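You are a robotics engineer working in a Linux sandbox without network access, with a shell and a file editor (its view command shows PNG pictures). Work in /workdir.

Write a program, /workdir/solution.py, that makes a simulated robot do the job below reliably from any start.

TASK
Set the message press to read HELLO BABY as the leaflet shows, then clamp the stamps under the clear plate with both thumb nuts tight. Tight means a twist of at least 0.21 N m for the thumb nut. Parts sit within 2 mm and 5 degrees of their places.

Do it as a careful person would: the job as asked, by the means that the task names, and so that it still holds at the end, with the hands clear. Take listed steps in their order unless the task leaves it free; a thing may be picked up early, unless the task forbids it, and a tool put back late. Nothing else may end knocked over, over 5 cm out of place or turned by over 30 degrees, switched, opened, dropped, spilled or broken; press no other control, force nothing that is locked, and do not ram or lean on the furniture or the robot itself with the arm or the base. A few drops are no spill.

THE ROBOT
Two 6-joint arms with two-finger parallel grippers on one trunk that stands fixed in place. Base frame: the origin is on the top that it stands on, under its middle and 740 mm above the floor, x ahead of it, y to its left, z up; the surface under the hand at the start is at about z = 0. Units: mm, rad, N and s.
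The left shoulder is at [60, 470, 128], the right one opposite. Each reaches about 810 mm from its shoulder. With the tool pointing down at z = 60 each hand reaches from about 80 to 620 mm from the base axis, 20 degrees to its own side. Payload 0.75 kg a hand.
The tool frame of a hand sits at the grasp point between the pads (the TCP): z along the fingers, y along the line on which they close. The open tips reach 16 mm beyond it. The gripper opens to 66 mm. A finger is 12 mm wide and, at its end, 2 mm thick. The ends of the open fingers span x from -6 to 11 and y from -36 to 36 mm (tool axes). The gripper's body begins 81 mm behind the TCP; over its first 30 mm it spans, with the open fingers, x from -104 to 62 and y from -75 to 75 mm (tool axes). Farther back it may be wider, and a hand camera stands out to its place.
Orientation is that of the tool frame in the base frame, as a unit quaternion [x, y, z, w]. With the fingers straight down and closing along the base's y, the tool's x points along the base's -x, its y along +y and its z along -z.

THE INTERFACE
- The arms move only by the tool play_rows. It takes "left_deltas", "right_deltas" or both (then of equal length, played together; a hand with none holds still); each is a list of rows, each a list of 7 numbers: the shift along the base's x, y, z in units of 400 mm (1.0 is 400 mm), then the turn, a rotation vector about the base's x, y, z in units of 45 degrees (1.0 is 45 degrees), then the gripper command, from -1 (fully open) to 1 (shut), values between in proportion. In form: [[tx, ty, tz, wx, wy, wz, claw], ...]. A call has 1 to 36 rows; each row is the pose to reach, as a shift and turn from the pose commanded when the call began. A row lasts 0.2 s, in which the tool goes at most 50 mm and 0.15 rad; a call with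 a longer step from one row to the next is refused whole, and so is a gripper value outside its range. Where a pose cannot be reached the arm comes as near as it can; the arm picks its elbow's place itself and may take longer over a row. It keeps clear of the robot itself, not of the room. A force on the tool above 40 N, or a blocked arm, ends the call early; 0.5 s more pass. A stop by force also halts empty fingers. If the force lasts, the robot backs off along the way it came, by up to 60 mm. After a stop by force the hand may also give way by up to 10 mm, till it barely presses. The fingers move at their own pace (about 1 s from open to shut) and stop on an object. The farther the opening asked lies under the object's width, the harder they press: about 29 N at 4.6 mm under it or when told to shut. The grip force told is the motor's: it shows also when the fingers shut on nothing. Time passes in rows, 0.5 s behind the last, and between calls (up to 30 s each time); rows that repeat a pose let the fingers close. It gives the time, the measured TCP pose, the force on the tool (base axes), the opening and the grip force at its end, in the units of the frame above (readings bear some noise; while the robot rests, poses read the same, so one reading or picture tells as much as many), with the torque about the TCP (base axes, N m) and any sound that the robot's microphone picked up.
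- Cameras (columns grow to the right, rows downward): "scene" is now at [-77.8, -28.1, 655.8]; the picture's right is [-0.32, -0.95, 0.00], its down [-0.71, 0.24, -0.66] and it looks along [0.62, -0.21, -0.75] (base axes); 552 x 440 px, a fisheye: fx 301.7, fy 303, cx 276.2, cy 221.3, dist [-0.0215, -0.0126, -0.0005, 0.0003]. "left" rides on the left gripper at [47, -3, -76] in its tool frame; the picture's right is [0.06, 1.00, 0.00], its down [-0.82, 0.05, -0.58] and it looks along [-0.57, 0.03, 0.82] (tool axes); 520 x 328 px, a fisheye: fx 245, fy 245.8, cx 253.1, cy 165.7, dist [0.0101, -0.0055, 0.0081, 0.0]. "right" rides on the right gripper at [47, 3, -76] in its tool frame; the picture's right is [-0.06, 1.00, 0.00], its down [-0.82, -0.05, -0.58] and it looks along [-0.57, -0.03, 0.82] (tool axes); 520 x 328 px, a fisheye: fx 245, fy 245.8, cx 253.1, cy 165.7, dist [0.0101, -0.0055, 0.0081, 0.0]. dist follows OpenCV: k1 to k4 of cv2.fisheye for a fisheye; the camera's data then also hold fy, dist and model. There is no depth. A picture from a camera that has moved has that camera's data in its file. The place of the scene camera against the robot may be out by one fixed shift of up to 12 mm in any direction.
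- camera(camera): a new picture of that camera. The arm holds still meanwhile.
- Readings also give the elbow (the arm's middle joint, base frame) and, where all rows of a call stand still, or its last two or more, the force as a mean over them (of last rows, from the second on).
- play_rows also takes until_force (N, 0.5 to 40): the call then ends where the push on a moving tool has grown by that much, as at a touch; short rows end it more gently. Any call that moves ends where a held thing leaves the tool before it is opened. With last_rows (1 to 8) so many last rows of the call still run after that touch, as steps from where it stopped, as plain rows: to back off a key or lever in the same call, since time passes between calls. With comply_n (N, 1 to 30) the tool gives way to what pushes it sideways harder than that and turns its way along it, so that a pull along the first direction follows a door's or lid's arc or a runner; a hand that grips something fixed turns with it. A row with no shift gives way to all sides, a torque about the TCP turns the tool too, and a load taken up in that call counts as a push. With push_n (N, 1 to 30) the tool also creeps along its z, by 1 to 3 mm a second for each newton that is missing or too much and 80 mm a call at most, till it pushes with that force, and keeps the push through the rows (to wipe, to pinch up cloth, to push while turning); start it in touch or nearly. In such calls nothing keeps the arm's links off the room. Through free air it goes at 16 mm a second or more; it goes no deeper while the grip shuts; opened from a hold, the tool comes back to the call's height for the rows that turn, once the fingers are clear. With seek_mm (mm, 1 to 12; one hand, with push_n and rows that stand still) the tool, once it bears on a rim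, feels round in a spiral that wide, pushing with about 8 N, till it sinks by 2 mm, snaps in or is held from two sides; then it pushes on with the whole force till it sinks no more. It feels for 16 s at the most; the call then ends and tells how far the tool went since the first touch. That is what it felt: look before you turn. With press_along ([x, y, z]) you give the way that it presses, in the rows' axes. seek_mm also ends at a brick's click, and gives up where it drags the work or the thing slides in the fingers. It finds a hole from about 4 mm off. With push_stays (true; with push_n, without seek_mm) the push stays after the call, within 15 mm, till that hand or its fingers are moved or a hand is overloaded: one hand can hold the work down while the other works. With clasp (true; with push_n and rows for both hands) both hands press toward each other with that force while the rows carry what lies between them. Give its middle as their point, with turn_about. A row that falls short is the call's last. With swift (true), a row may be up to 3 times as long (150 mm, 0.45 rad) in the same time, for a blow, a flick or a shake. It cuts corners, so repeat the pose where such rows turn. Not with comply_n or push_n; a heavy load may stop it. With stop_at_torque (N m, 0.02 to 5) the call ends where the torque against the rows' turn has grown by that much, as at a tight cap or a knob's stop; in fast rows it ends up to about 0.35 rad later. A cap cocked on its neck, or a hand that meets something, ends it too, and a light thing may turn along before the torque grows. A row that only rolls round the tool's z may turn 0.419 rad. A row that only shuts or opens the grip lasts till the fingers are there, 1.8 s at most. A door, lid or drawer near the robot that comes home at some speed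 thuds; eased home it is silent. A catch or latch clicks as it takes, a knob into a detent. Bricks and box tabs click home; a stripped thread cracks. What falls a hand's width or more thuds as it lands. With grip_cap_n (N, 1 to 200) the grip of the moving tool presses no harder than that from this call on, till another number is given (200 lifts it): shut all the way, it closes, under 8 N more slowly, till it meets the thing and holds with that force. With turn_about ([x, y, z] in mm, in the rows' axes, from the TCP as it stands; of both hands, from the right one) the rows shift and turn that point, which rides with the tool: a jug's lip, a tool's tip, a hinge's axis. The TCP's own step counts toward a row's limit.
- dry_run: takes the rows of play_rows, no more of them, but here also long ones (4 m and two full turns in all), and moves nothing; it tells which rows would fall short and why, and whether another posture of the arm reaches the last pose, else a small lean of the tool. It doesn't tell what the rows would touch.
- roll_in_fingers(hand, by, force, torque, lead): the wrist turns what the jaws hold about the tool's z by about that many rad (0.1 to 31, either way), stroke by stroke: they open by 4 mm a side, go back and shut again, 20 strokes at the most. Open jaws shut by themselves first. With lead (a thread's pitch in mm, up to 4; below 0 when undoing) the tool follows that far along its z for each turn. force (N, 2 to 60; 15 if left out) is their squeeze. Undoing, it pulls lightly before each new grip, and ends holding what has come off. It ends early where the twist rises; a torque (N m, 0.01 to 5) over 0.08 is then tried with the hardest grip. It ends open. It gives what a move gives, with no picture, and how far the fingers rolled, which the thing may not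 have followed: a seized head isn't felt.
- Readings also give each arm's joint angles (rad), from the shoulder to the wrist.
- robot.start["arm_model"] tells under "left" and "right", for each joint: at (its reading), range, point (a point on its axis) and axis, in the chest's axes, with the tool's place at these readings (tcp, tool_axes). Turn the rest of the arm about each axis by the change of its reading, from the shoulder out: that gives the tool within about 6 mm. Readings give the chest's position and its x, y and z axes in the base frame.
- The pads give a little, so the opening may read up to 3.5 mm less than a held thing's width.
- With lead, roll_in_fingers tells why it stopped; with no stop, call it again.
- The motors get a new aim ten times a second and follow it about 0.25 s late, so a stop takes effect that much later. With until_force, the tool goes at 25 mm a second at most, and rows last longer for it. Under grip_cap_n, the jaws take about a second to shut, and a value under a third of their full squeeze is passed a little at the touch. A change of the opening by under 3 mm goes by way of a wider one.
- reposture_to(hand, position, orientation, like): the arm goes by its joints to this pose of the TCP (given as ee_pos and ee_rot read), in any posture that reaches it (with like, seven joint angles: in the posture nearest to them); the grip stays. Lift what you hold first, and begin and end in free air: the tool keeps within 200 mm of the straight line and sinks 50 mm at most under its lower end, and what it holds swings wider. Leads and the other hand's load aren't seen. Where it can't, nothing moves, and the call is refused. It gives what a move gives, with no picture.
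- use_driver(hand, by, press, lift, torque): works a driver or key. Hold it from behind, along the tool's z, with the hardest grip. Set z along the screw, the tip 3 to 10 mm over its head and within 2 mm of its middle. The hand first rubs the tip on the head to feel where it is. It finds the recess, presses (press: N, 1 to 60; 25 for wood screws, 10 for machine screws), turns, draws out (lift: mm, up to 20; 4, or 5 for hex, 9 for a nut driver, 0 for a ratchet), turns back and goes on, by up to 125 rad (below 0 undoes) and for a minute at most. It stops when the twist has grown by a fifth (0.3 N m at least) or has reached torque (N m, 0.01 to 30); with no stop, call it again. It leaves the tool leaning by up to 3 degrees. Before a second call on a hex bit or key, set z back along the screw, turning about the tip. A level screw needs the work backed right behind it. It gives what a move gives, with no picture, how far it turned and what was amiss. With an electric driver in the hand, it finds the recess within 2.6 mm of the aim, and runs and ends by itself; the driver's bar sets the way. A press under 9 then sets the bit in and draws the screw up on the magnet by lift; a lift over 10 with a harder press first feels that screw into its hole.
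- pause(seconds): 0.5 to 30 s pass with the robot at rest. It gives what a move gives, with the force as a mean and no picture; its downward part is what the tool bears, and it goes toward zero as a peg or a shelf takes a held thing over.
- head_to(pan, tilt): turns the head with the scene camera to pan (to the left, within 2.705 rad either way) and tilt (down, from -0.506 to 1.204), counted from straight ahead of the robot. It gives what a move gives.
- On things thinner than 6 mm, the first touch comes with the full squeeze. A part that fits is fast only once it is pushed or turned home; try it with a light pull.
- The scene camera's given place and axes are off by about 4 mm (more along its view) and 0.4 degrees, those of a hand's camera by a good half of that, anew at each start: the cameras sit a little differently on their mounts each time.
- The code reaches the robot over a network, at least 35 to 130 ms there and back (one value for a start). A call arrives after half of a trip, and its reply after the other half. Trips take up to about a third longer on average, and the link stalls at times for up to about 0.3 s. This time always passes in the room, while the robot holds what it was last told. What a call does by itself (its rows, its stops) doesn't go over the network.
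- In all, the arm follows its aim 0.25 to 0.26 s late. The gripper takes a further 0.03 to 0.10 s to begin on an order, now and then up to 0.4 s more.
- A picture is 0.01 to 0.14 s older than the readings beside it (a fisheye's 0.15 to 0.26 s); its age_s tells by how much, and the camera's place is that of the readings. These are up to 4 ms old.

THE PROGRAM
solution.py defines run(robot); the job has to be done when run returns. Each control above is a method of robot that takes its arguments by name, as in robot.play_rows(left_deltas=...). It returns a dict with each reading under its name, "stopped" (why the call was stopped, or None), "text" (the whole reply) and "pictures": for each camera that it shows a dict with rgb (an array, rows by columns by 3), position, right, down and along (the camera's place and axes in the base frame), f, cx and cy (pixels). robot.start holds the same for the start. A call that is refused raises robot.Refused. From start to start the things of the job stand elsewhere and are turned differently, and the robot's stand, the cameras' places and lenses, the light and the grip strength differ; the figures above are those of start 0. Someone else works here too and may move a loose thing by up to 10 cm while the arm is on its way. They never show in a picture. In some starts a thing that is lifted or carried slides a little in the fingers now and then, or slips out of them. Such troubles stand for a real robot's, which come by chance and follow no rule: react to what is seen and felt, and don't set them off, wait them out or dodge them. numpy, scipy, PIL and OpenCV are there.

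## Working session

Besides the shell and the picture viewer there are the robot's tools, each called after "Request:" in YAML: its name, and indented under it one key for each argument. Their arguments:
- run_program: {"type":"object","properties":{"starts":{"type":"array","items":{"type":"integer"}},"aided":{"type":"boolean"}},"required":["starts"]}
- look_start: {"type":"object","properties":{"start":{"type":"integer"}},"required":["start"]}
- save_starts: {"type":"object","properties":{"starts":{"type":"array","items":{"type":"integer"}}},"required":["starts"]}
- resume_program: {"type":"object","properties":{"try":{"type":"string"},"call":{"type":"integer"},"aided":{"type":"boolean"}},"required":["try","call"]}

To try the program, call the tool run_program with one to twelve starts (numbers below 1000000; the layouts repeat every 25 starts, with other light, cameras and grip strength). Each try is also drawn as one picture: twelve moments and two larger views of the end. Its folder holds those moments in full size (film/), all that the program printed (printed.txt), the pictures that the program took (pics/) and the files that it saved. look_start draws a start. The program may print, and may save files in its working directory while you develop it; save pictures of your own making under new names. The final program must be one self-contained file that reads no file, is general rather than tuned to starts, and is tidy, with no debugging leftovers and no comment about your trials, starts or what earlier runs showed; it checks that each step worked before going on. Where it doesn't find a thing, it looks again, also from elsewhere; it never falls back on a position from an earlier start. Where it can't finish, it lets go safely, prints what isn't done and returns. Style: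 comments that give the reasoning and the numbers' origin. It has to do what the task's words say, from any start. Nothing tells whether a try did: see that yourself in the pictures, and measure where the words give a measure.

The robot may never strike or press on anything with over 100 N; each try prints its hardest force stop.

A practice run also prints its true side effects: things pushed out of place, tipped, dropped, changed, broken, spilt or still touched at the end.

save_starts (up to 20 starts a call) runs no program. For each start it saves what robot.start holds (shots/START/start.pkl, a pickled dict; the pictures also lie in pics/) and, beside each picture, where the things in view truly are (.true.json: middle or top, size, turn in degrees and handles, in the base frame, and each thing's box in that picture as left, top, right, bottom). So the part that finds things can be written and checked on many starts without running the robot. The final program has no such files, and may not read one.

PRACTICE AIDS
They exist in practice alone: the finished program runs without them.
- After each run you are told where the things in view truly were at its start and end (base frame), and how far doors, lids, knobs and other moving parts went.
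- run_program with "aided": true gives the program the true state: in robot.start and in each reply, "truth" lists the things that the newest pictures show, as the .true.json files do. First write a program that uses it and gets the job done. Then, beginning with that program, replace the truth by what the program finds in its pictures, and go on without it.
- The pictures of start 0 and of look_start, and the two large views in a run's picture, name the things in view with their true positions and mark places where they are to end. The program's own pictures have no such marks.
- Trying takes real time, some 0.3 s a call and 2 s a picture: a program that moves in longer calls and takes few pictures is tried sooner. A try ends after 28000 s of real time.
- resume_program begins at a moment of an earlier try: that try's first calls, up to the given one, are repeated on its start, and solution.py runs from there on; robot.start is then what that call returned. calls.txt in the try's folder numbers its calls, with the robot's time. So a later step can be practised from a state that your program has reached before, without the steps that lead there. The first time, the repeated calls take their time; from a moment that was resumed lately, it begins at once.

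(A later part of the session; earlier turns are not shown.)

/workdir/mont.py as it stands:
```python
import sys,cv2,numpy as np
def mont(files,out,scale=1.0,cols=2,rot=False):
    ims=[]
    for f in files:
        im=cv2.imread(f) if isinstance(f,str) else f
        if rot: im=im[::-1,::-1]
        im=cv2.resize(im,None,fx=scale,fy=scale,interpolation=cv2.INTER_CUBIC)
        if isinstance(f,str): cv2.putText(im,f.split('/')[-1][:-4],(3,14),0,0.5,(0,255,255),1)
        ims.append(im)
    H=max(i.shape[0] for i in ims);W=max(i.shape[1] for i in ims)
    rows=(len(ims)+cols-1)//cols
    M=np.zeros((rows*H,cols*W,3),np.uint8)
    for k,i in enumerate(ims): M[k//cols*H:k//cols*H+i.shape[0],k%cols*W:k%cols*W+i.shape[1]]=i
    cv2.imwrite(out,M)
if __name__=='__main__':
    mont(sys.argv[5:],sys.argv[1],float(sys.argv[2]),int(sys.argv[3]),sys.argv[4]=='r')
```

```bash
cd /workdir && cat src/b_view.py src/c_models.py src/f_survey.py
```

```text
# ------------------------------------------------------------------ pictures and outline fitting

STEP, INK, TEAL, PINK, DARK, CLEAR = range(6)      # what a picture shows across a line of a model


def lines(path, kind, pitch, margin=1.5, closed=False):
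    """Samples (place, direction, kind) along a polyline; blur rounds corners, so they are left out."""
    path = np.asarray(path, float)
    samples = []
    for a, b in zip(path, np.roll(path, -1, axis=0) if closed else path[1:]):
        length = np.linalg.norm(b - a)
        inner = max(length - 2 * margin, 0.0)
        count = int(inner / pitch) + 1
        for s in (np.arange(count) + 0.5) / count * inner + (length - inner) / 2:
            samples.append(np.r_[a + (b - a) * s / length, (b - a) / length, kind])
    return np.array(samples)


def rectangle(half_x, half_y, z, kind, pitch, margin=1.5, at=(0, 0)):
    path = [(at[0] + sx * half_x, at[1] + sy * half_y, z) for sx, sy in ((1, 1), (-1, 1), (-1, -1), (1, -1))]
    return lines(path, kind, pitch, margin, closed=True)


def circle(radius, z, kind, count, at=(0, 0)):
    a = np.arange(count) * 2 * math.pi / count
    c, s, zero = np.cos(a), np.sin(a), np.zeros(count)
    return np.c_[at[0] + radius * c, at[1] + radius * s, zero + z, -s, c, zero, zero + kind]


def placed(p, samples):
    return np.c_[apply(p, samples[:, :3]), samples[:, 3:6] @ p[:3, :3].T, samples[:, 6]]


class View:
    """A picture with its lens, the camera's pose, and a mask of what the fingers cover."""

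    def __init__(self, picture):
        self.focal = np.array([picture["f"], picture.get("fy", picture["f"])])
        self.centre = np.array([picture["cx"], picture["cy"]])
        self.bend = np.asarray(picture.get("dist", np.zeros(4)), float)
        axes = np.array([picture["right"], picture["down"], picture["along"]], float).T
        u, _, vt = np.linalg.svd(axes)
        self.pose = pose(picture["position"], u @ vt)
        self.rgb = np.asarray(picture["rgb"], np.float32)
        red, green, blue = np.moveaxis(self.rgb, 2, 0)
        self.grey = self.rgb.mean(axis=2)
        self.layers = np.dstack([self.grey, red - green, blue - green])
        self.size = np.array(self.grey.shape[::-1])
        # The fisheye leaves the corners of the picture black.
        black = ndimage.binary_opening(self.rgb.max(axis=2) < 14, iterations=2)
        self.covered = ndimage.binary_dilation(black, iterations=4)

    def _bent(self, angle):
        return angle * (1 + sum(k * angle ** (2 * i + 2) for i, k in enumerate(self.bend)))

    def project(self, points):
        """Pixels of points in the camera's frame."""
        radius = np.hypot(points[..., 0], points[..., 1]) + 1e-9
        angle = np.minimum(np.arctan2(radius, points[..., 2]), 1.5)
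        return points[..., :2] * (self._bent(angle) / radius)[..., None] * self.focal + self.centre

    def pixels(self, points):
        """Pixels of points in the base frame."""
        return self.project(apply(inverse(self.pose), points))

    def rays(self, pixels):
        plane = (np.asarray(pixels, float) - self.centre) / self.focal
        bent = np.linalg.norm(plane, axis=-1) + 1e-9
        angle = bent
        for _ in range(5):
            angle = angle * bent / self._bent(angle)
        return np.concatenate([plane * (np.sin(angle) / bent)[..., None], np.cos(angle)[..., None]], axis=-1)

    def on_level(self, pixels, height):
        """Where the pixels' rays meet a level plane."""
        rays = self.rays(pixels) @ self.pose[:3, :3].T
        return self.pose[:3, 3] + rays * ((height - self.pose[2, 3]) / np.minimum(rays[..., 2], -1e-3))[..., None]

    def sample(self, image, pixels):
        grid = pixels.astype(np.float32).reshape(-1, pixels.shape[-2], 2)
        values = cv2.remap(image, grid, None, cv2.INTER_LINEAR, borderMode=cv2.BORDER_REPLICATE)
        return values.reshape(pixels.shape[:-1] + image.shape[2:])

    def shows(self, pixels):
        inside = np.all((pixels > 2) & (pixels < self.size - 3), axis=-1)
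        columns, rows = np.moveaxis(np.clip(np.round(pixels), 0, self.size - 1).astype(int), -1, 0)
        return inside & ~self.covered[rows, columns]

    def answers(self, samples, reach):
        """How strongly the picture shows each sample's (camera frame) line, at offsets across it."""
        points, directions, kind = samples[:, :3], samples[:, 3:6], samples[:, 6]
        at = self.project(points)
        along = unit(self.project(points + 0.3 * directions) - at)
        normal = np.c_[along[:, 1], -along[:, 0]]       # to the left, where a signed outline has its inside
        offsets = np.arange(-reach - 4, reach + 4.1, 0.5)
        track = at[:, None] + normal[:, None] * offsets[None, :, None]
        profile = sum(self.sample(self.layers, track + side * along[:, None]) for side in (-1, 0, 1)) / 3
        slope = ndimage.gaussian_filter1d(profile, 1.3 + reach / 10, axis=1, order=1) * 2
        answer = np.sqrt(slope[..., 0] ** 2 + 2 * (slope[..., 1:] ** 2).sum(axis=2))
        answer[kind == TEAL] = -2 * slope[kind == TEAL, :, 1]
        answer[kind == PINK] = slope[kind == PINK, :, 1]
        answer[kind == DARK] = -slope[kind == DARK, :, 0]
        if np.any(kind == CLEAR):
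            # The clear plate takes about 4 % of the red from what lies under it; far stronger steps are not its edge.
            tint = profile[kind == CLEAR, :, 1] / (profile[kind == CLEAR, :, 0] + 8)
            faint = -1000 * ndimage.gaussian_filter1d(tint, 1.8 + reach / 10, axis=1, order=1)
            answer[kind == CLEAR] = faint * (ndimage.maximum_filter1d(np.abs(faint), 11, axis=1) < 22)
        if np.any(kind == INK):
            # An ink stroke is 1.7 mm wide: the filter is matched to its width in this picture.
            width = 1.7 * self.focal[0] / np.linalg.norm(points[kind == INK], axis=1).mean()
            sigma = max(0.9, 0.35 * width)
            bend = ndimage.gaussian_filter1d(profile[kind == INK, :, 0], 2 * sigma, axis=1, order=2)
            answer[kind == INK] = 4 * sigma * bend
        return at, normal, offsets[7:-7], answer[:, 7:-7]

    def slopes(self, p, local, normal):
        """How far each point moves along its normal, in pixels, per mm and rad of the model's pose."""
        points = apply(p, local)
        at = self.project(points)
        slope = np.stack([np.einsum("ij,ij->i", self.project(points + 0.05 * axis) - at, normal) / 0.05
                          for axis in p[:3, :3].T], axis=1)
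        return np.c_[slope, np.cross(local, slope)]

    def fit(self, samples, guess, prior, reaches=(6, 2, 2), own=(), others=(), start=None):
        """Moves a model (its pose in the camera's frame) till its lines lie on the picture's.

        prior is the information on the guess; own (model frame) and others (camera frame) are boxes
        that may hide lines. Each reach is how many pixels are searched across the lines in one round.
        """
        p, result = guess if start is None else start, Fit(guess, np.zeros((6, 6)), 0.0, 0)
        for reach in reaches:
            points = apply(p, samples[:, :3])
            seen = samples[self.shows(self.project(points)) & ~hidden(points, moved(p, own) + list(others))]
            if len(seen) < 6:
                break
            at, normal, offsets, answer = self.answers(placed(p, seen), reach)
            jacobian, off = self.slopes(p, seen[:, :3], normal), to_twist(inverse(guess) @ p)
            if reach > 3:
                p = p @ from_twist(best_step(answer, offsets, jacobian, prior, off))
                continue
            shift, weight = nearest_peaks(answer, offsets)
            step = np.zeros(6)
            for _ in range(5):
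                # Cauchy weights; neighbouring samples err alike, so each counts as good to 0.7 pixel.
                miss = shift - jacobian @ step
                trust = weight / (1 + (miss / (0.25 * reach)) ** 2) / 0.7 ** 2
                information = jacobian.T @ (jacobian * trust[:, None])
                step += np.linalg.solve(information + prior, jacobian.T @ (trust * miss) - prior @ (off + step))
            p = p @ from_twist(step)
            result = Fit(p, information, float(np.mean(weight * np.exp(-0.5 * (miss / 0.8) ** 2))), len(seen))
        return result


def best_step(answer, offsets, jacobian, prior, off):
    """Random search for the step that most lines favour together, so that no single one traps the fit."""
    merit = np.clip(answer, -3, 30)
    merit = np.pad(merit / (np.abs(merit) + 8), ((0, 0), (1, 1)))
    # Steps are drawn from the prior, narrowed so that the lines stay within the offsets searched.
    width = np.linalg.inv(prior + jacobian.T @ jacobian / len(jacobian) * (2.5 / offsets[-1]) ** 2)
    middle, random, best = np.zeros(6), np.random.default_rng(0), (-np.inf, None)
    for _ in range(5):
        steps = middle + random.standard_normal((800, 6)) @ np.linalg.cholesky(width).T
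        steps[0] = middle if best[1] is None else best[1]
        places = np.clip(np.round((steps @ jacobian.T - offsets[0]) * 2).astype(int) + 1, 0, merit.shape[1] - 1)
        scores = merit[np.arange(len(merit)), places].sum(axis=1)
        scores -= 0.5 * np.einsum("ij,jk,ik->i", steps + off, prior, steps + off)
        top = steps[np.argsort(-scores)[:20]]
        best, middle = (scores.max(), top[0]), top[:5].mean(axis=0)
        width = 0.2 * width + 0.8 * np.cov(top.T)
    return best[1]


def nearest_peaks(answer, offsets):
    """The offset of the likeliest line for each sample, and a weight (zero: none found)."""
    peaks = (answer[:, 1:-1] >= answer[:, :-2]) & (answer[:, 1:-1] > answer[:, 2:])
    merit = peaks * np.sqrt(np.clip(answer[:, 1:-1], 0, 25)) * np.exp(-0.5 * (offsets[1:-1] / (0.6 * offsets[-1])) ** 2)
    best, rows = merit.argmax(axis=1) + 1, np.arange(len(answer))
    before, top, after = answer[rows, best - 1], answer[rows, best], answer[rows, best + 1]
    shift = offsets[best] + np.clip(0.25 * (before - after) / (before - 2 * top + after - 1e-9), -0.5, 0.5)
    # The grain gives slopes of about 1 grey level a pixel; from 6 on an edge counts in full.
    return shift, np.clip((top - 1.2) / 5, 0, 1) * (merit.max(axis=1) > 0)


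class Fit:
    """A fitted pose, its information matrix, the share of lines that agree, and how many were in view."""

    def __init__(self, p, information, quality, count):
        self.pose, self.information, self.quality, self.count = p, information, quality, count


# ------------------------------------------------------------------ the things, in mm
# All sizes were measured in close pictures from the hand cameras.

# A fingertip ends 16.6 mm beyond the TCP and its middle lies 3.3 mm toward the camera.
TIPS = np.array([3.3, 0.0, 16.6])


def finger_lines(opening):
    """The three straight outlines of each finger that the hand's camera sees (tool frame)."""
    outlines = (((7.3, 0.05, 16.6), (1.7, 0.05, 16.6), 1.2), ((-5.7, 1.2, 4.8), (-17.8, 4.6, -28.8), 3),
                ((15.4, 17.3, -18.6), (10.2, 6.9, 6.6), 2.3))
    samples = []
    for side in (1, -1):
        for a, b, pitch in outlines:
            ends = (np.array([a, b]) + (0, opening / 2, 0)) * (1, side, 1)
            samples.append(lines(ends[::side], DARK, pitch, margin=0))
    return np.vstack(samples)


def finger_slice(opening, side, back):
    """Corners of a finger's cross-section so far behind its tip."""
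    half, inner, outer = 4.9 + 0.36 * back, opening / 2 + 0.1 * back, opening / 2 + 2.8 + 0.41 * back
    narrow = 4.9 + 0.21 * back
    return np.array([(TIPS[0] + x, side * y, TIPS[2] - back)
                     for x, y in ((-half, inner), (half, inner), (narrow, outer), (-narrow, outer))])


@functools.cache
def hand_points(opening):
    """Points all over the fingers, the gripper's cross-shaped body, its camera and the wrist (tool frame)."""
    slices = [finger_slice(opening, side, back) for side in (1, -1) for back in (0, 4, 8, 13, 20, 30, 45, 65)]
    fingers = np.vstack(slices + [(s + np.roll(s, 1, axis=0)) / 2 for s in slices])
    body = [(x, y, z) for xs, ys, zs in (((-30, 0, 30), range(-75, 76, 15), (-81, -111)),
                                         (np.linspace(-104, 62, 11), (-25, 0, 25), (-81, -111)),
                                         ((35, 62), (-22, 0, 22), (-68,)),
                                         ((-35, 0, 35), (-35, 0, 35), (-145, -180, -215)))
            for x in xs for y in ys for z in zs]
    return np.vstack([fingers, body])


# A stamp's frame lies under its foot; x is the letter's up and y its left.
HEAD = box(np.eye(4), (-12.85, -10.75, 5), (12.85, 10.75, 22))
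FOOT = box(np.eye(4), (-9, -6.5, 0), (9, 6.5, 5))
FACE = 22.0

# Each letter's strokes, as (right, up) from the middle of the face.
LETTERS = {
    "A": [[(-6.2, -8.3), (0, 8.3), (6.2, -8.3)], [(-4.2, -3.1), (4.2, -3.1)]],
    "B": [[(-5.2, 0), (2.3, 0), (4.7, 2.2), (4.7, 6.1), (2.3, 8.3), (-5.2, 8.3), (-5.2, -8.3), (2.6, -8.3),
           (5.7, -6), (5.7, -2.3), (2.3, 0)]],
    "E": [[(5.2, 8.3), (-5.2, 8.3), (-5.2, -8.3), (5.2, -8.3)], [(-5.2, 0), (3.1, 0)]],
    "F": [[(5.2, 8.3), (-5.2, 8.3), (-5.2, -8.3)], [(-5.2, 0), (3.1, 0)]],
    "H": [[(-5.2, 8.3), (-5.2, -8.3)], [(5.2, 8.3), (5.2, -8.3)], [(-5.2, 0), (5.2, 0)]],
    "L": [[(-5.2, 8.3), (-5.2, -8.3), (5.2, -8.3)]],
    "O": [[(-2.6, 8.3), (2.6, 8.3), (5.7, 5), (5.7, -5), (2.6, -8.3), (-2.6, -8.3), (-5.7, -5), (-5.7, 5),
           (-2.6, 8.3)]],
    "R": [[(-5.2, -8.3), (-5.2, 8.3), (2.6, 8.3), (5.2, 6.1), (5.2, 2.4), (2.6, 0.2), (-5.2, 0.2)],
          [(-0.3, 0.2), (5.3, -8.3)]],
    "V": [[(-6.2, 8.3), (0, -8.3), (6.2, 8.3)]],
    "Y": [[(-5.7, 8.3), (0, 0), (5.7, 8.3)], [(0, 0), (0, -8.3)]],
}


def strokes(letter):
    """A letter's strokes in the stamp's frame; they print 3 % smaller than drawn above."""
    return [np.array([(0.967 * up, -0.972 * right, FACE) for right, up in stroke]) for stroke in LETTERS.get(letter, ())]


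def edges(block, pitch):
    middle, (x, y, z) = block
    uprights = [lines([(a * x, b * y, -z), (a * x, b * y, z)], STEP, pitch, 2) for a in (1, -1) for b in (1, -1)]
    return placed(middle, np.vstack([rectangle(x, y, side * z, STEP, pitch, 2) for side in (1, -1)] + uprights))


@functools.cache
def stamp_lines(letter, foot=False):
    """The head's edges and the letter's strokes; the foot shows only on a stamp that has tipped over."""
    parts = [edges(HEAD, 2.5)] + [lines(stroke, INK, 1.5, 1.3) for stroke in strokes(letter)]
    return np.vstack(parts + [edges(FOOT, 2)[edges(FOOT, 2)[:, 2] < 4.9]] * foot)


# The press's frame lies on the table under its middle, with x away from the robot.
DECK, SEAT = 22.0, 11.0         # heights of the deck, and of a seated stamp's lowest point
POCKETS = [(21.95, (2 - i) * 25.57) for i in range(5)] + [(-21.95, (1.5 - i) * 25.57) for i in range(4)]


def press_lines(eye, letters=()):
    """The deck, its brackets, the (pocket, letter)s set so far and the other pockets, seen from eye (press frame)."""
    samples = [rectangle(43.95, 100, DECK, STEP, 5, 4)]
    for at, letter in letters:
        face = stamp_lines(letter)[stamp_lines(letter)[:, 2] > FACE - 0.1]
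        samples.append(placed(flat(*at, SEAT), face[::2]))
    for at in sorted(set(POCKETS) - dict(letters).keys()):
        ledge = rectangle(10.9, 9.3, DECK - 7.9, DARK, 4.5, 2, at)
        rays = eye - ledge[:, :3]
        hiding = (rays[:, 0] * ledge[:, 4] - rays[:, 1] * ledge[:, 3]) / rays[:, 2] * 7.9
        samples += [rectangle(13.2, 11.4, DECK, DARK, 4.5, 3, at), ledge[hiding < 1.4]]
    bracket = np.array([(44.5, 76), (54.95, 76), (54.95, 112), (24, 112), (24, 100.5)])
    for signs in itertools.product((1, -1), repeat=2):
        samples.append(lines(np.c_[bracket * signs, np.full(5, DECK - 1.9)], STEP, 5, 2))
    return np.vstack(samples)


def facing(samples, eye):
    """Which samples of a level outline lie on its side toward the eye."""
    rays = eye - samples[:, :3]
    return rays[:, 0] * samples[:, 4] > rays[:, 1] * samples[:, 3]


# The plate's frame lies under its middle, with y along it as on the press.
STUDS = [(0, 84), (0, -84)]
KNOB = box(np.eye(4), (-12, -12, 19), (12, 12, 35))
SHEET = box(np.eye(4), (-39, -99, 0), (39, 99, 5))


def plate_lines(eye, dark=False):
    """The outlines of sheet and knob. Flat on the table the sheet looks dark; elsewhere only its tint shows."""
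    knob = circle(14, 31.3, TEAL, 28), circle(13.4, 18.7, TEAL, 28)
    sheet = [rectangle(39.2, 99, 1, STEP, 5, 8) if dark else rectangle(40, 100.3, z, CLEAR, 5, 8) for z in (4.7, 0.3)]
    return np.vstack([ring[facing(ring, eye) == near] for rings in (sheet, knob) for near, ring in enumerate(rings)])


# A nut is a disc with eight lobes, one of them along x, on a narrower hub.
def nut_lines(eye):
    def ring(z, kind):
        angles = (np.arange(8)[:, None] * 45 + (-15, -7, 0, 7, 15)).ravel() * DEG + np.array([[0], [0.01]])
        radii = 13.25 + 1.1 * np.abs(np.cos(4 * angles))
        at, ahead = np.stack([radii * np.cos(angles), radii * np.sin(angles), np.full(angles.shape, z)], axis=-1)
        return np.c_[at, unit(ahead - at), np.full(len(at), kind)]

    near = facing(ring(15, PINK), eye)
    return np.vstack([ring(15, PINK)[~near], ring(15, STEP)[near], ring(5, PINK)[near], circle(3.14, 15, DARK, 12)])


def press_boxes(p):
    """The base plate, the deck in its brackets, and the two studs on their posts."""
    posts = [box(p @ flat(*at), (-r, -r, 0), (r, r, top)) for at in STUDS for r, top in ((9, 33), (3, 49))]
    return [box(p, (-64, -122, 0), (64, 122, 8)), box(p, (-55, -112, 0), (55, 112, 20)),
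            box(p, (-44, -100, 0), (44, 100, DECK))] + posts


def leaflet_box(p, depth, margin=0):
    """The leaflet is 420 mm wide and leans back by 193 mm over 265 mm; p lies on its lower edge."""
    return box(p @ pose(axes=rot((0, math.atan2(193, 265), 0))), (0, -210 - margin, 0), (depth, 210 + margin, 328))


# The robot's own parts: the mast leans back from its collar and flange; an arm's base has a housing behind it.
FLANGE = column(flat(0, 0), 40, 0, 60) + column(flat(0, 0), 52, 0, 30)
MAST = FLANGE + column(pose((0, 0, 70), rot((0, -0.3, 0))), 29, -20, 450)


def base_boxes(shoulder):
    p = flat(*shoulder[:2])
    return column(p, 78, 0, 175) + column(p, 105, 0, 20) + [box(p, (-200, -55, 0), (0, 55, 75))]


# ------------------------------------------------------------------ the table, from the scene camera

CELL = 2.0                                  # mm a cell of the map; the picture resolves about as much
MAP = np.stack(np.meshgrid(np.arange(-200, 760, CELL), np.arange(-660, 660, CELL), indexing="ij"), axis=-1)
SURE = 0.035                                # a patch this pink is most likely a stamp; fainter ones are mostly glare


def tints(rgb, table):
    """Lightness, teal, pink and blue against the table's colour, as log ratios: free of light and colour cast."""
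    red, green, blue = np.moveaxis(np.log((rgb + 8) / (table + 8)), -1, 0)
    return (red + green + blue) / 3, green - red, red + blue - 2 * green, blue - red


def matches(layer, parts, yaw):
    """The layer's weighted means over groups of rectangles (x0, x1, y0, y1), laid at each cell with this yaw."""
    reach = max(math.hypot(max(map(abs, r[:2])), max(map(abs, r[2:]))) for _, group in parts for r in group)
    steps = np.arange(-int(reach / CELL) - 1, int(reach / CELL) + 2) * CELL
    x, y = np.moveaxis(np.stack(np.meshgrid(steps, steps, indexing="ij"), axis=-1) @ rot((0, 0, yaw))[:2, :2], -1, 0)
    kernel = np.zeros(x.shape, np.float32)
    for weight, group in parts:
        inside = np.any([(x > x0) & (x < x1) & (y > y0) & (y < y1) for x0, x1, y0, y1 in group], axis=0)
        kernel += weight * inside / inside.sum()
    return cv2.filter2D(layer.astype(np.float32), -1, kernel, borderType=cv2.BORDER_CONSTANT)


def best_match(layer, parts, yaws, bonus=0.0):
    """The best score of a pattern, and its pose."""
    best = (-np.inf, None)
    for yaw in np.asarray(yaws) * DEG:
        scores = matches(layer, parts, yaw) + bonus
        cell = np.unravel_index(scores.argmax(), scores.shape)
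        best = max(best, (scores[cell], flat(*MAP[cell], 0, yaw)), key=lambda found: found[0])
    return best


def mirrored(*rectangles):
    return [(*sorted((a * x0, a * x1)), *sorted((b * y0, b * y1)))
            for x0, x1, y0, y1 in rectangles for a in (1, -1) for b in (1, -1)]


class Survey:
    """What one picture shows, read off maps of the table from straight above."""

    def __init__(self, view):
        self.view = view
        middle = (np.abs(MAP[..., 0] - 230) < 300) & (np.abs(MAP[..., 1]) < 450)
        pixels = self.pixels(0)
        self.table = np.median(view.sample(view.rgb, pixels)[middle & view.shows(pixels)], axis=0)

    def pixels(self, height):
        return self.view.pixels(np.dstack([MAP, np.full(MAP.shape[:2], float(height))]))

    def maps(self, height):
        pixels = self.pixels(height)
        shown = self.view.shows(pixels)
        return [layer * shown for layer in tints(self.view.sample(self.view.rgb, pixels), self.table)]

    def teal(self, height):
        light, teal, _, _ = self.maps(height)
        return np.clip((teal - 0.08) / 0.1, 0, 1) * (light > -0.7)

    def cover(self, boxes):
        """From here on, what these boxes hide in the picture is left out."""
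        mask = np.zeros(self.view.grey.shape, np.uint8)
        shares = np.array(list(itertools.product((-1, 1), np.linspace(-1, 1, 5), np.linspace(-1, 1, 5))))
        for middle, half in boxes:
            outline = self.view.pixels(apply(middle, shares * half))
            cv2.fillConvexPoly(mask, cv2.convexHull(outline.round().astype(np.int32)), 1)
        self.view.covered = self.view.covered | (mask > 0)

    def press(self):
        """The press, by the four teal brackets round its grey deck."""
        parts = ((1, mirrored((44, 55, 76, 112), (24, 55, 100, 112))),
                 (-1, mirrored((0, 41, 0, 97), (0, 60, 0, 70), (0, 18, 0, 118))))
        score, p = best_match(self.teal(20), parts, range(-45, 46, 3))
        if score < 0.25:
            return None
        guess = inverse(self.view.pose) @ p
        fit = self.view.fit(press_lines(inverse(guess)[:3, 3]), guess, spread((3, 3, 8), (1e-4, 1e-4, 0.03)), (2, 2, 2))
        return self.view.pose @ fit.pose

    def trays(self):
        """The trays are the large teal patches: 104 x 148 mm, less their pockets."""
        count, labels, stats, _ = cv2.connectedComponentsWithStats((self.teal(12) > 0.5).astype(np.uint8))
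        found = []
        for label in range(1, count):
            if 7000 < stats[label, cv2.CC_STAT_AREA] * CELL ** 2 < 30000:
                middle, size, angle = cv2.minAreaRect(MAP[labels == label].astype(np.float32))
                found.append(box(flat(*middle, 0, angle * DEG), (-size[0] / 2, -size[1] / 2, 0),
                                 (size[0] / 2, size[1] / 2, 12)))
        return found

    def leaflet(self):
        """The leaflet's lower edge: a step to lighter and bluer paper, 420 mm long, with print behind it."""
        light, _, _, blue = self.maps(0)
        # Dark places, as the parked hands, are no paper.
        usable = ndimage.minimum_filter(self.view.shows(self.pixels(0)) & (light > -0.8), 7, mode="constant")
        step = sum(np.clip((np.roll(layer, -3, axis=0) - np.roll(layer, 3, axis=0)) / 0.05, -1, 1) / 2
                   for layer in (light, blue))
        grain = np.clip(np.abs(light - cv2.GaussianBlur(light, (0, 0), 3)) / 0.04 - 0.3, 0, 1)
        printed = matches(grain * usable, ((1, [(30, 110, -170, 170)]), (-1, [(-40, -15, -170, 170)])), 0)
        parts = ((1, [(-4, 4, -210, 210)]), (-0.5, [(-4, 4, -294, -214), (-4, 4, 214, 294)]))
        score, p = best_match(step * usable, parts, np.arange(-30, 30.1, 1.5), np.minimum(printed, 0.4))
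        return p if score > 0.95 else None

    def plate(self):
        """On the table the plate looks dark, with a teal knob in its middle."""
        dark = np.clip((-self.maps(2)[0] - 0.2) / 0.3, 0, 1)
        knob = matches(self.teal(28), ((1, [(-9, 9, -9, 9)]),), 0)
        parts = ((1, mirrored((0, 38, 30, 98))), (-1, mirrored((42, 54, 0, 110), (0, 54, 102, 114))))
        score, p = best_match(dark, parts, range(0, 180, 4), 0.5 * knob)
        return p if score > 0.9 else None

    def small_things(self):
        """(strength, kind, pose) of each pink patch: a nut is vivid, a stamp faint but for its letter."""
        light, _, pink, _ = self.maps(17)
        pink = cv2.GaussianBlur(pink * (light > -0.9), (0, 0), 0.8)
        vivid = cv2.GaussianBlur(np.clip(pink, 0, 0.6), (0, 0), 3)
        faint = np.clip(pink, 0, 0.2)
        # Whatever is wider than 60 mm is light or floor, not a thing.
        faint -= cv2.morphologyEx(cv2.GaussianBlur(faint, (0, 0), 2), cv2.MORPH_OPEN, np.ones((30, 30), np.uint8))
        faint = cv2.GaussianBlur(faint, (0, 0), 3.5)
        found = []
        for kind, layer, least, width in (("nut", vivid, 0.33, 26), ("stamp", faint, 0.02, 22)):
            peaks = (layer == ndimage.maximum_filter(layer, 9)) & (layer > least)
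            for strength, place in sorted(zip(layer[peaks], map(tuple, MAP[peaks])), reverse=True):
                if all(apart(flat(*place), p) > width for _, _, p in found):
                    found.append((float(strength), kind, flat(*place)))
        return found
```

```bash
cd /workdir && cat devrun.py vw.py x_look.py x_main.py; ls runs
```

```text
"""dev: logging wrappers; the lines marked DEV in src are dropped from the final file"""
import os; os.environ['OMP_NUM_THREADS']=os.environ['OPENBLAS_NUM_THREADS']='1'
import sys,pickle,traceback,time,numpy as np
np.set_printoptions(linewidth=220,suppress=True,precision=2)
class Log:
    def __init__(s,robot): s._r=robot; s.start=robot.start; s.Refused=robot.Refused; s.log=[('start',{},robot.start)]; s.views=[]; s.t=0
    def __getattr__(s,n):
        f=getattr(s._r,n)
        def g(**k):
            r=f(**k); s.log.append((n,k,r)); s.t=r.get('t',s.t); return r
        return g
def install(G,robot):
    R=Log(robot);out=open('notes.txt','w')
    def note(*a):
        a=[x*[1,1,1,1e3,1e3,1e3] if isinstance(x,np.ndarray) and x.shape==(6,) and np.abs(x[3:]).max()<1.6 else round(float(x),2) if isinstance(x,(float,np.floating)) else x for x in a]
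        print('[c%d v%d t%d]'%(len(R.log)-1,len(R.views)-1,R.t),*a,file=out,flush=True)
    G['note']=note
    look=G['Arm'].look
    def look2(s):
        v=look(s);R.views.append(dict(call=len(R.log)-1,arm=s.name,pose=v.pose,mount=s.mount,opening=s.opening,q=s.q,base=s.base,errors=s.errors));return v
    G['Arm'].look=look2
    def save(job=None):
        pickle.dump(R.log,open('log.pkl','wb'));pickle.dump(dict(views=R.views,press=getattr(job,'press',None),fixed=getattr(job,'fixed',None),**getattr(R,'extra_',{}) if 'extra_' in R.__dict__ else {}),open('views.pkl','wb'))
    return R,note,save

# checkpoints: the Job's state at a call, for resume_program (/workdir/resume.txt: "RUN call")
def _dump(job):
    def arm(a): return {k:v for k,v in a.__dict__.items() if k not in('robot','link','load')}|dict(load=job.things.index(a.load) if a.load in job.things else None)
    import collections
    d={k:v for k,v in job.__dict__.items() if k not in('robot','arms','things','active','prepare','take_inventory')}
    for k,v in d.items():
        if isinstance(v,list) and any(x is t for x in v for t in job.things): d[k]=('things',[job.things.index(x) for x in v])
    return dict(job=d,arms=[arm(a)|dict(reply={k:v for k,v in a.reply.items() if k!='pictures'}) for a in job.arms],things=[(type(t).__name__,dict(t.__dict__)|dict(failed=collections.Counter())) for t in job.things],active=None if job.active is None else job.arms.index(job.active))
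def checkpointer(G,R):
    C={}
    def checkpoint(job):
        C[len(R.log)-1+R.first]=pickle.loads(pickle.dumps(_dump(job)));pickle.dump(dict(C=C,start=R.origin),open('check.pkl','wb'));G['note']('checkpoint',len(R.log)-1+R.first)
    G['checkpoint']=checkpoint
def load(G,R,run,call):
    D=pickle.load(open(f'/workdir/runs/{run}/check.pkl','rb'));d=D['C'][call];R.start=D['start'];R.origin=D['start'];R.first=call
    job=G['Job'](R);job.things=[]
    for n,st in d['things']:
        t=G[n].__new__(G[n]);t.__dict__.update(st);job.things.append(t)
    job.__dict__.update({k:[job.things[i] for i in v[1]] if isinstance(v,tuple) and v[0]=='things' else v for k,v in d['job'].items()})
    for a,st in zip(job.arms,d['arms']):
        a.__dict__.update(st);a.load=None if a.load is None else job.things[a.load]
    job.active=None if d['active'] is None else job.arms[d['active']]
    return job
def restore(G,R):
    R.first=0;R.origin=R.start;checkpointer(G,R)
    if R.start.get('t',0)==0 and 'arm_model' in R.start and len(R.start.get('pictures',{}))==3: return None
    run,call=open('/workdir/resume.txt').read().split();job=load(G,R,run,int(call));R.log[0]=('start',{},R.origin);return job
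"""dev: rebuild the Views of a run"""
import os; os.environ['OMP_NUM_THREADS']='1'
from core import *; import core,pickle,sys
from mont import mont
np.set_printoptions(linewidth=220,suppress=True,precision=2)
core.note=lambda *a:None
class Fake:
    def __init__(s,st): s.start=st
class Run:
    def __init__(s,d):
        s.L=pickle.load(open(f'runs/{d}/log.pkl','rb'));s.D=pickle.load(open(f'runs/{d}/views.pkl','rb'));s.press=s.D['press'];s.n=len(s.D['views'])
    def arm(s,i):
        d=s.D['views'][i];a=Arm(Fake(s.L[0][2]),d['arm']);a.mount,a.q,a.base,a.errors=d['mount'],d['q'],d['base'],d['errors'];return a
    def view(s,i):
        d=s.D['views'][i];v=View(s.L[d['call']][2]['pictures'][d['arm']]);v.pose=d['pose'];s.arm(i).mask_fingers(v,d['opening']);return v
    def truth(s):
        T={}
        for n,k,r in s.L:
            for t in r.get('truth',[]): T[(t['name'],tuple(t['centre']))]=t
        return list(T.values())
def draw(v,samples_list=(),crop=None,s=1,label=None):
    im=np.clip(v.rgb[...,::-1],0,255).astype(np.uint8);x0=y0=0
    if crop is not None:
        c,r=crop;x0,y0=int(c[0])-r,int(c[1])-r;im=cv2.copyMakeBorder(im,400,400,400,400,0)[y0+400:y0+400+2*r,x0+400:x0+400+2*r]
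    im=cv2.resize(im,None,fx=s,fy=s,interpolation=cv2.INTER_CUBIC)
    for pts,col in samples_list:
        for u in v.project(pts[:,:3]): cv2.circle(im,(int((u[0]-x0+.5)*s),int((u[1]-y0+.5)*s)),1,col,-1)
    if label: cv2.putText(im,label,(3,14),0,.45,(0,0,255),1)
    return im
if __name__=='__main__':
    R=Run(sys.argv[1]);sc=float(sys.argv[2]);cols=int(sys.argv[3])
    mont([draw(R.view(int(i)),s=sc,label=i) for i in sys.argv[4:]],'v/a.png',1,cols)


def run(robot):
    """dev: pictures of a fallen plate"""
    R,_,save=devrun.install(globals(),robot);job=devrun.restore(globals(),R)
    try:
        near=job.lost;job.look_at(near[:3,3]*(1,1,0),170)
        t=[t for n,k,r in R.log[1:] for t in r.get('truth',[]) if 'plate' in t['name']][-1];print(t,near[:3,3])
        c=np.array(t['centre'])+(0,0,8)
        for depth,ways in ((120,{}),(120,dict(yaws=[130,170,90],leans=(20,0,35))),(120,dict(yaws=[260,300,220],leans=(20,0,35))),(60,dict(yaws=[0,40,-40])),(60,dict(yaws=[90,130,50]))):
            job.look_at(c,depth,**ways)
    finally: save(job)


def run(robot):
    R,_,save=devrun.install(globals(),robot);job=None
    try:
        job=devrun.restore(globals(),R)
        if job is None: job=Job(R)
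        else: job.prepare=job.take_inventory=lambda:True
        try:
            job.work();print("DONE")
        except Unfinished as reason:
            print("not done:",reason)
        job.leave()
    finally: save(job)
002_start1
004_start0
005_start4
005_start6
006_start3
007_start7
008_start28
008_start3
009_start28
009_start3
009_start53
010_start28
010_start3
010_start53
010_start7
010_start78
011_start0
011_start1
011_start2
011_start3
011_start4
011_start5
011_start6
011_start7
011_start8
012_start0
012_start10
012_start12
012_start17
012_start5
012_start9
013_start13
013_start3
014_start13
015_start26
015_start27
015_start31
015_start44
016_start25
016_start29
016_start30
016_start33
016_start34
016_start35
016_start36
016_start37
016_start39
016_start40
016_start41
016_start42
017_start28
017_start32
017_start35
017_start38
017_start41
017_start42
017_start43
017_start45
017_start46
017_start47
017_start48
017_start49
018_start58
018_start59
018_start60
018_start61
018_start66
018_start67
018_start70
018_start71
018_start72
018_start74
019_start50
019_start51
019_start52
019_start54
019_start55
019_start56
019_start57
019_start62
019_start63
019_start64
020_start100
020_start101
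020_start102
020_start103
020_start104
020_start105
020_start106
020_start107
020_start108
020_start109
020_start110
020_start111
021_start50
021_start51
021_start52
021_start54
021_start55
021_start56
021_start57
021_start62
021_start63
021_start64
022_start51
023_start62
024_start63
```

```bash
cd /workdir && ls runs/016_start25 runs/020_start103 runs/021_start50; grep -l "no longer where" runs/01[1-8]*/notes.txt | wc -l; for f in $(grep -l "no longer where" runs/01[5-8]*/notes.txt); do echo "== $f"; grep -A14 "TROUBLE.*no longer where" $f | cut -c1-230 | grep -E "TROUBLE|stock|tipped|measure|MOVE" | head -12; done 2>/dev/null | head -150
```

```text
runs/016_start25:
calls.txt
check.pkl
film.png
notes.txt
printed.txt
solution.py
views.pkl

runs/020_start103:
calls.txt
film.png
printed.txt
solution.py

runs/021_start50:
calls.txt
check.pkl
film.png
notes.txt
printed.txt
solution.py
views.pkl
14
== runs/016_start33/notes.txt
[c220 v82 t381] TROUBLE the plate is no longer where it was
[c224 v83 t386] stock [('stamp', [-134.0, -120.0], 0.02), ('plate', [402.0, 270.0], 1.0)]
[c226 v84 t391] measure plate [ 0.16 -1.13 -1.06  4.64 -0.52 12.87]
[c226 v84 t391] MOVE plate [402.16 268.87   0.48] left 1.31 42.4 True [248.49 -72.61]
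[c228 v85 t395] measure plate [-0.28 -0.05 -2.02  0.86  4.05  0.21]
== runs/016_start34/notes.txt
[c179 v71 t319] TROUBLE the stamp B is no longer where it was
[c181 v71 t322] MOVE stamp [331.82  67.03  10.76] left 19.23 40.7 False [360.  40.]
[c184 v72 t332]   tipped [(1.06, 'Y', [0.9, 0.5, 0.0]), (1.06, 'Y', [0.9, 0.5, 0.0]), (1.05, 'Y', [0.9, 0.4, 0.0]), (0.64, None, [-0.9, -0.5, -0.0])]
[c184 v72 t332] measure stamp Y [-1.77  2.93 -2.31 -0.03 -0.02 -3.13]
[c187 v73 t345] stock [('stamp', [-138.0, 122.0], 0.024), ('stamp', [416.0, -188.0], 0.136), ('stamp', [288.0, 12.0], 0.043), ('stamp', [248.0, -142.0], 0.043), ('stamp', [250.0, -114.0], 0.043), ('stamp', [290.0, -10.0], 0.042), 
[c189 v74 t347] measure stamp B [-2.52 -0.38 -0.92  0.01  0.   -2.45]
[c191 v75 t350] measure stamp None
[c191 v75 t350] measure nut None
== runs/016_start35/notes.txt
[c125 v49 t222] TROUBLE the stamp is no longer where it was
[c129 v50 t228] stock [('stamp', [306.0, 592.0], 0.033), ('stamp', [266.0, 576.0], 0.032), ('stamp', [286.0, 594.0], 0.024)]
[c132 v50 t234] stock [('stamp', [306.0, 592.0], 0.033), ('stamp', [266.0, 576.0], 0.032), ('stamp', [286.0, 594.0], 0.024), ('stamp', [116.0, 22.0], 0.085), ('stamp', [228.0, 580.0], 0.03)]
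[c134 v51 t240]   tipped [(0.65, None, [-1.0, 0.0, -0.0]), (0.64, None, [1.0, -0.0, 0.0]), (0.57, None, [-1.0, 0.0, 0.0]), (0.55, None, [1.0, -0.0, -0.0])]
[c134 v51 t240] measure stamp [   19.       3.46    10.08  1209.5  -1223.96 -1201.46]
[c134 v51 t240] MOVE stamp [135.    25.46  11.09] left 18.15 40.7 False [113.25  48.31]
[c136 v52 t251]   tipped [(0.81, None, [1.0, -0.0, 0.0]), (0.81, None, [1.0, -0.0, 0.0]), (0.81, None, [1.0, -0.0, 0.0]), (0.6, None, [-1.0, 0.0, 0.1])]
[c136 v52 t251] measure stamp [-0.22 -1.93 26.5  -3.13  0.03 -0.01]
[c136 v52 t251] MOVE stamp [108.53  25.78  10.74] left 18.75 40.7 False [120.  20.]
== runs/016_start36/notes.txt
[c235 v86 t423] TROUBLE the nut is no longer where it was
[c237 v86 t426] MOVE nut [ 399.04 -270.27    0.09] right 5.48 41.4 False [320. -20.]
[c239 v87 t461] measure nut [ 0.24 -1.69  1.75  8.38  0.19  4.92]
[c249 v89 t474] MOVE nut [319.82 -19.87   2.04] left 0.51 41.4 True [196.66 109.58]
[c252 v90 t484] measure nut [ 0.68  1.03 -1.13 -7.47 -6.04  2.2 ]
== runs/016_start41/notes.txt
[c61 v25 t136] TROUBLE the stamp H is no longer where it was
[c65 v26 t141] stock [('stamp', [674.0, 386.0], 0.028), ('stamp', [76.0, 56.0], 0.12), ('stamp', [200.0, -2.0], 0.064)]
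[c67 v27 t144] measure stamp H [  0.37  -0.06  -0.84  -7.35  -0.51 471.51]
[c69 v28 t147] measure stamp None
[c69 v28 t147] measure nut None
[c69 v28 t147] MOVE stamp H [76.37 55.94  0.06] left 5.84 36.5 False [ 80. 100.]
[c71 v29 t152] measure stamp H [ 0.66  1.11  0.06  6.82 -3.5  -4.91]
== runs/017_start35/notes.txt
[c136 v49 t259] TROUBLE the stamp L is no longer where it was
[c140 v50 t266] stock [('stamp', [308.0, 582.0], 0.03), ('stamp', [258.0, 582.0], 0.029), ('stamp', [344.0, 580.0], 0.021), ('stamp', [220.0, 574.0], 0.024), ('stamp', [108.0, 20.0], 0.041), ('stamp', [214.0, -56.0], 0.038)]
[c142 v51 t268] measure stamp None
[c142 v51 t268] measure nut None
[c144 v52 t271]   tipped [(0.39, None, [1.0, -0.1, -0.0]), (0.38, None, [1.0, -0.3, 0.0]), (0.38, None, [0.8, 0.6, 0.0]), (0.35, None, [1.0, -0.2, -0.0])]
[c144 v52 t271] measure stamp None
[c144 v52 t271] measure nut None
[c146 v53 t277] measure stamp None
[c146 v53 t277] measure nut None
== runs/017_start38/notes.txt
[c226 v88 t340] TROUBLE the stamp B is no longer where it was
[c230 v89 t345] stock [('stamp', [-98.0, -104.0], 0.023), ('stamp', [-100.0, -298.0], 0.034), ('stamp', [-98.0, 114.0], 0.022), ('stamp', [206.0, 386.0], 0.114)]
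[c232 v90 t347] measure stamp B [  -3.65   -0.55   -0.45    4.91    1.11 -214.15]
[c232 v90 t347] MOVE stamp B [202.35 385.45   0.05] left 3.38 40.7 True [269.83 -40.29]
[c235 v91 t352] measure stamp B [ 1.45  0.21 -0.59 -2.39 -2.46 -2.39]
== runs/017_start42/notes.txt
[c125 v45 t251] TROUBLE the stamp L is no longer where it was
[c127 v45 t254] MOVE stamp [128.4  349.03  10.86] left 19.78 40.7 False [120. 300.]
[c130 v46 t260]   tipped [(1.0, None, [0.3, -1.0, -0.0]), (0.83, None, [0.3, -1.0, -0.0]), (0.83, None, [0.3, -1.0, -0.0]), (0.81, None, [0.3, -1.0, -0.0])]
[c130 v46 t260] measure stamp [-0.4  -2.45 -1.12 34.38 35.08  2.32]
[c130 v46 t260] MOVE stamp [127.73 350.02  11.64] left 19.39 40.7 False [120.  333.5]
[c133 v47 t268]   tipped [(1.0, None, [0.2, -1.0, 0.0]), (0.85, None, [0.2, -1.0, 0.0]), (0.85, None, [0.2, -1.0, 0.0]), (0.83, None, [0.2, -1.0, 0.0])]
[c133 v47 t268] measure stamp [  1.24  -2.81   2.82 -40.13 -48.93 -11.46]
== runs/017_start43/notes.txt
[c247 v91 t450] TROUBLE the nut is no longer where it was
[c249 v91 t453] MOVE nut [ 345.2  -230.13    0.16] right 5.31 41.4 False [360.   0.]
[c252 v92 t487] measure nut [-0.08 -0.04 -0.16  9.49 10.08 -0.35]
[c264 v94 t504] MOVE nut [361.6    1.06   0.39] left 0.84 41.4 True [239.02 108.57]
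[c268 v95 t517] measure nut [ 2.87 -0.06  2.07 -4.16 -5.77  9.93]
== runs/017_start47/notes.txt
[c62 v25 t132] TROUBLE the stamp H is no longer where it was
[c66 v26 t136] stock [('stamp', [-90.0, -96.0], 0.023), ('stamp', [-88.0, 116.0], 0.024), ('stamp', [420.0, -306.0], 0.068), ('stamp', [330.0, -156.0], 0.042)]
[c68 v27 t139] measure stamp H [   1.33   -2.42   -1.42    7.8    -4.57 -175.1 ]
[c70 v28 t142] measure stamp None
[c70 v28 t142] measure nut None
[c70 v28 t142] MOVE stamp H [ 421.33 -308.42    0.09] right 1.07 40.7 True [322.68  23.33]
[c73 v29 t148] measure stamp H [-0.69  0.35 -1.49 -9.57 13.33  5.96]
== runs/017_start48/notes.txt
[c173 v67 t271] TROUBLE the stamp B is no longer where it was
[c175 v67 t274] MOVE stamp B [326.73 339.19   0.15] left 1.55 40.7 True [273.5  12.2]
[c179 v68 t283] measure stamp B [ -0.74   0.29  -1.81   4.97   8.24 -10.69]
== runs/018_start58/notes.txt
[c263 v93 t413] TROUBLE the stamp is no longer where it was
[c267 v94 t420] stock [('stamp', [334.0, 2.0], 0.09), ('stamp', [242.0, 14.0], 0.063), ('stamp', [280.0, -28.0], 0.038)]
[c269 v95 t422] measure stamp None
[c269 v95 t422] measure nut None
[c271 v96 t425] measure stamp None
[c271 v96 t425] measure nut None
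[c273 v97 t427]   tipped [(0.7, None, [0.7, -0.7, 0.0]), (0.7, None, [0.7, -0.7, 0.0]), (0.7, None, [0.7, -0.7, -0.0]), (0.63, None, [-0.7, 0.7, 0.0])]
[c273 v97 t427] measure stamp [  -7.57   10.69    6.72 1479.52  625.26  634.68]
== runs/018_start60/notes.txt
[c198 v66 t326] TROUBLE the stamp B is no longer where it was
[c200 v66 t329] MOVE stamp B [123.64 182.64   0.12] left 3.22 40.7 True [226.11 -93.73]
[c204 v67 t339] measure stamp B [ 0.47 -1.25 -1.32 -5.16  6.58  4.33]
== runs/018_start70/notes.txt
[c393 v121 t675] TROUBLE the nut is no longer where it was
[c397 v122 t680] stock [('stamp', [-90.0, -98.0], 0.023), ('stamp', [-86.0, 98.0], 0.02), ('stamp', [-92.0, 124.0], 0.023), ('nut', [382.0, -336.0], 0.554)]
[c400 v123 t684] measure nut [ -0.97  -1.34   0.9    6.49   1.04 212.74]
[c400 v123 t684] MOVE nut [ 381.03 -337.34    0.09] right 0.55 41.4 True [ 298.76 -109.54]
[c403 v124 t694] measure nut [ -2.39   0.42  -0.05 -11.32  -4.67  -1.81]
```

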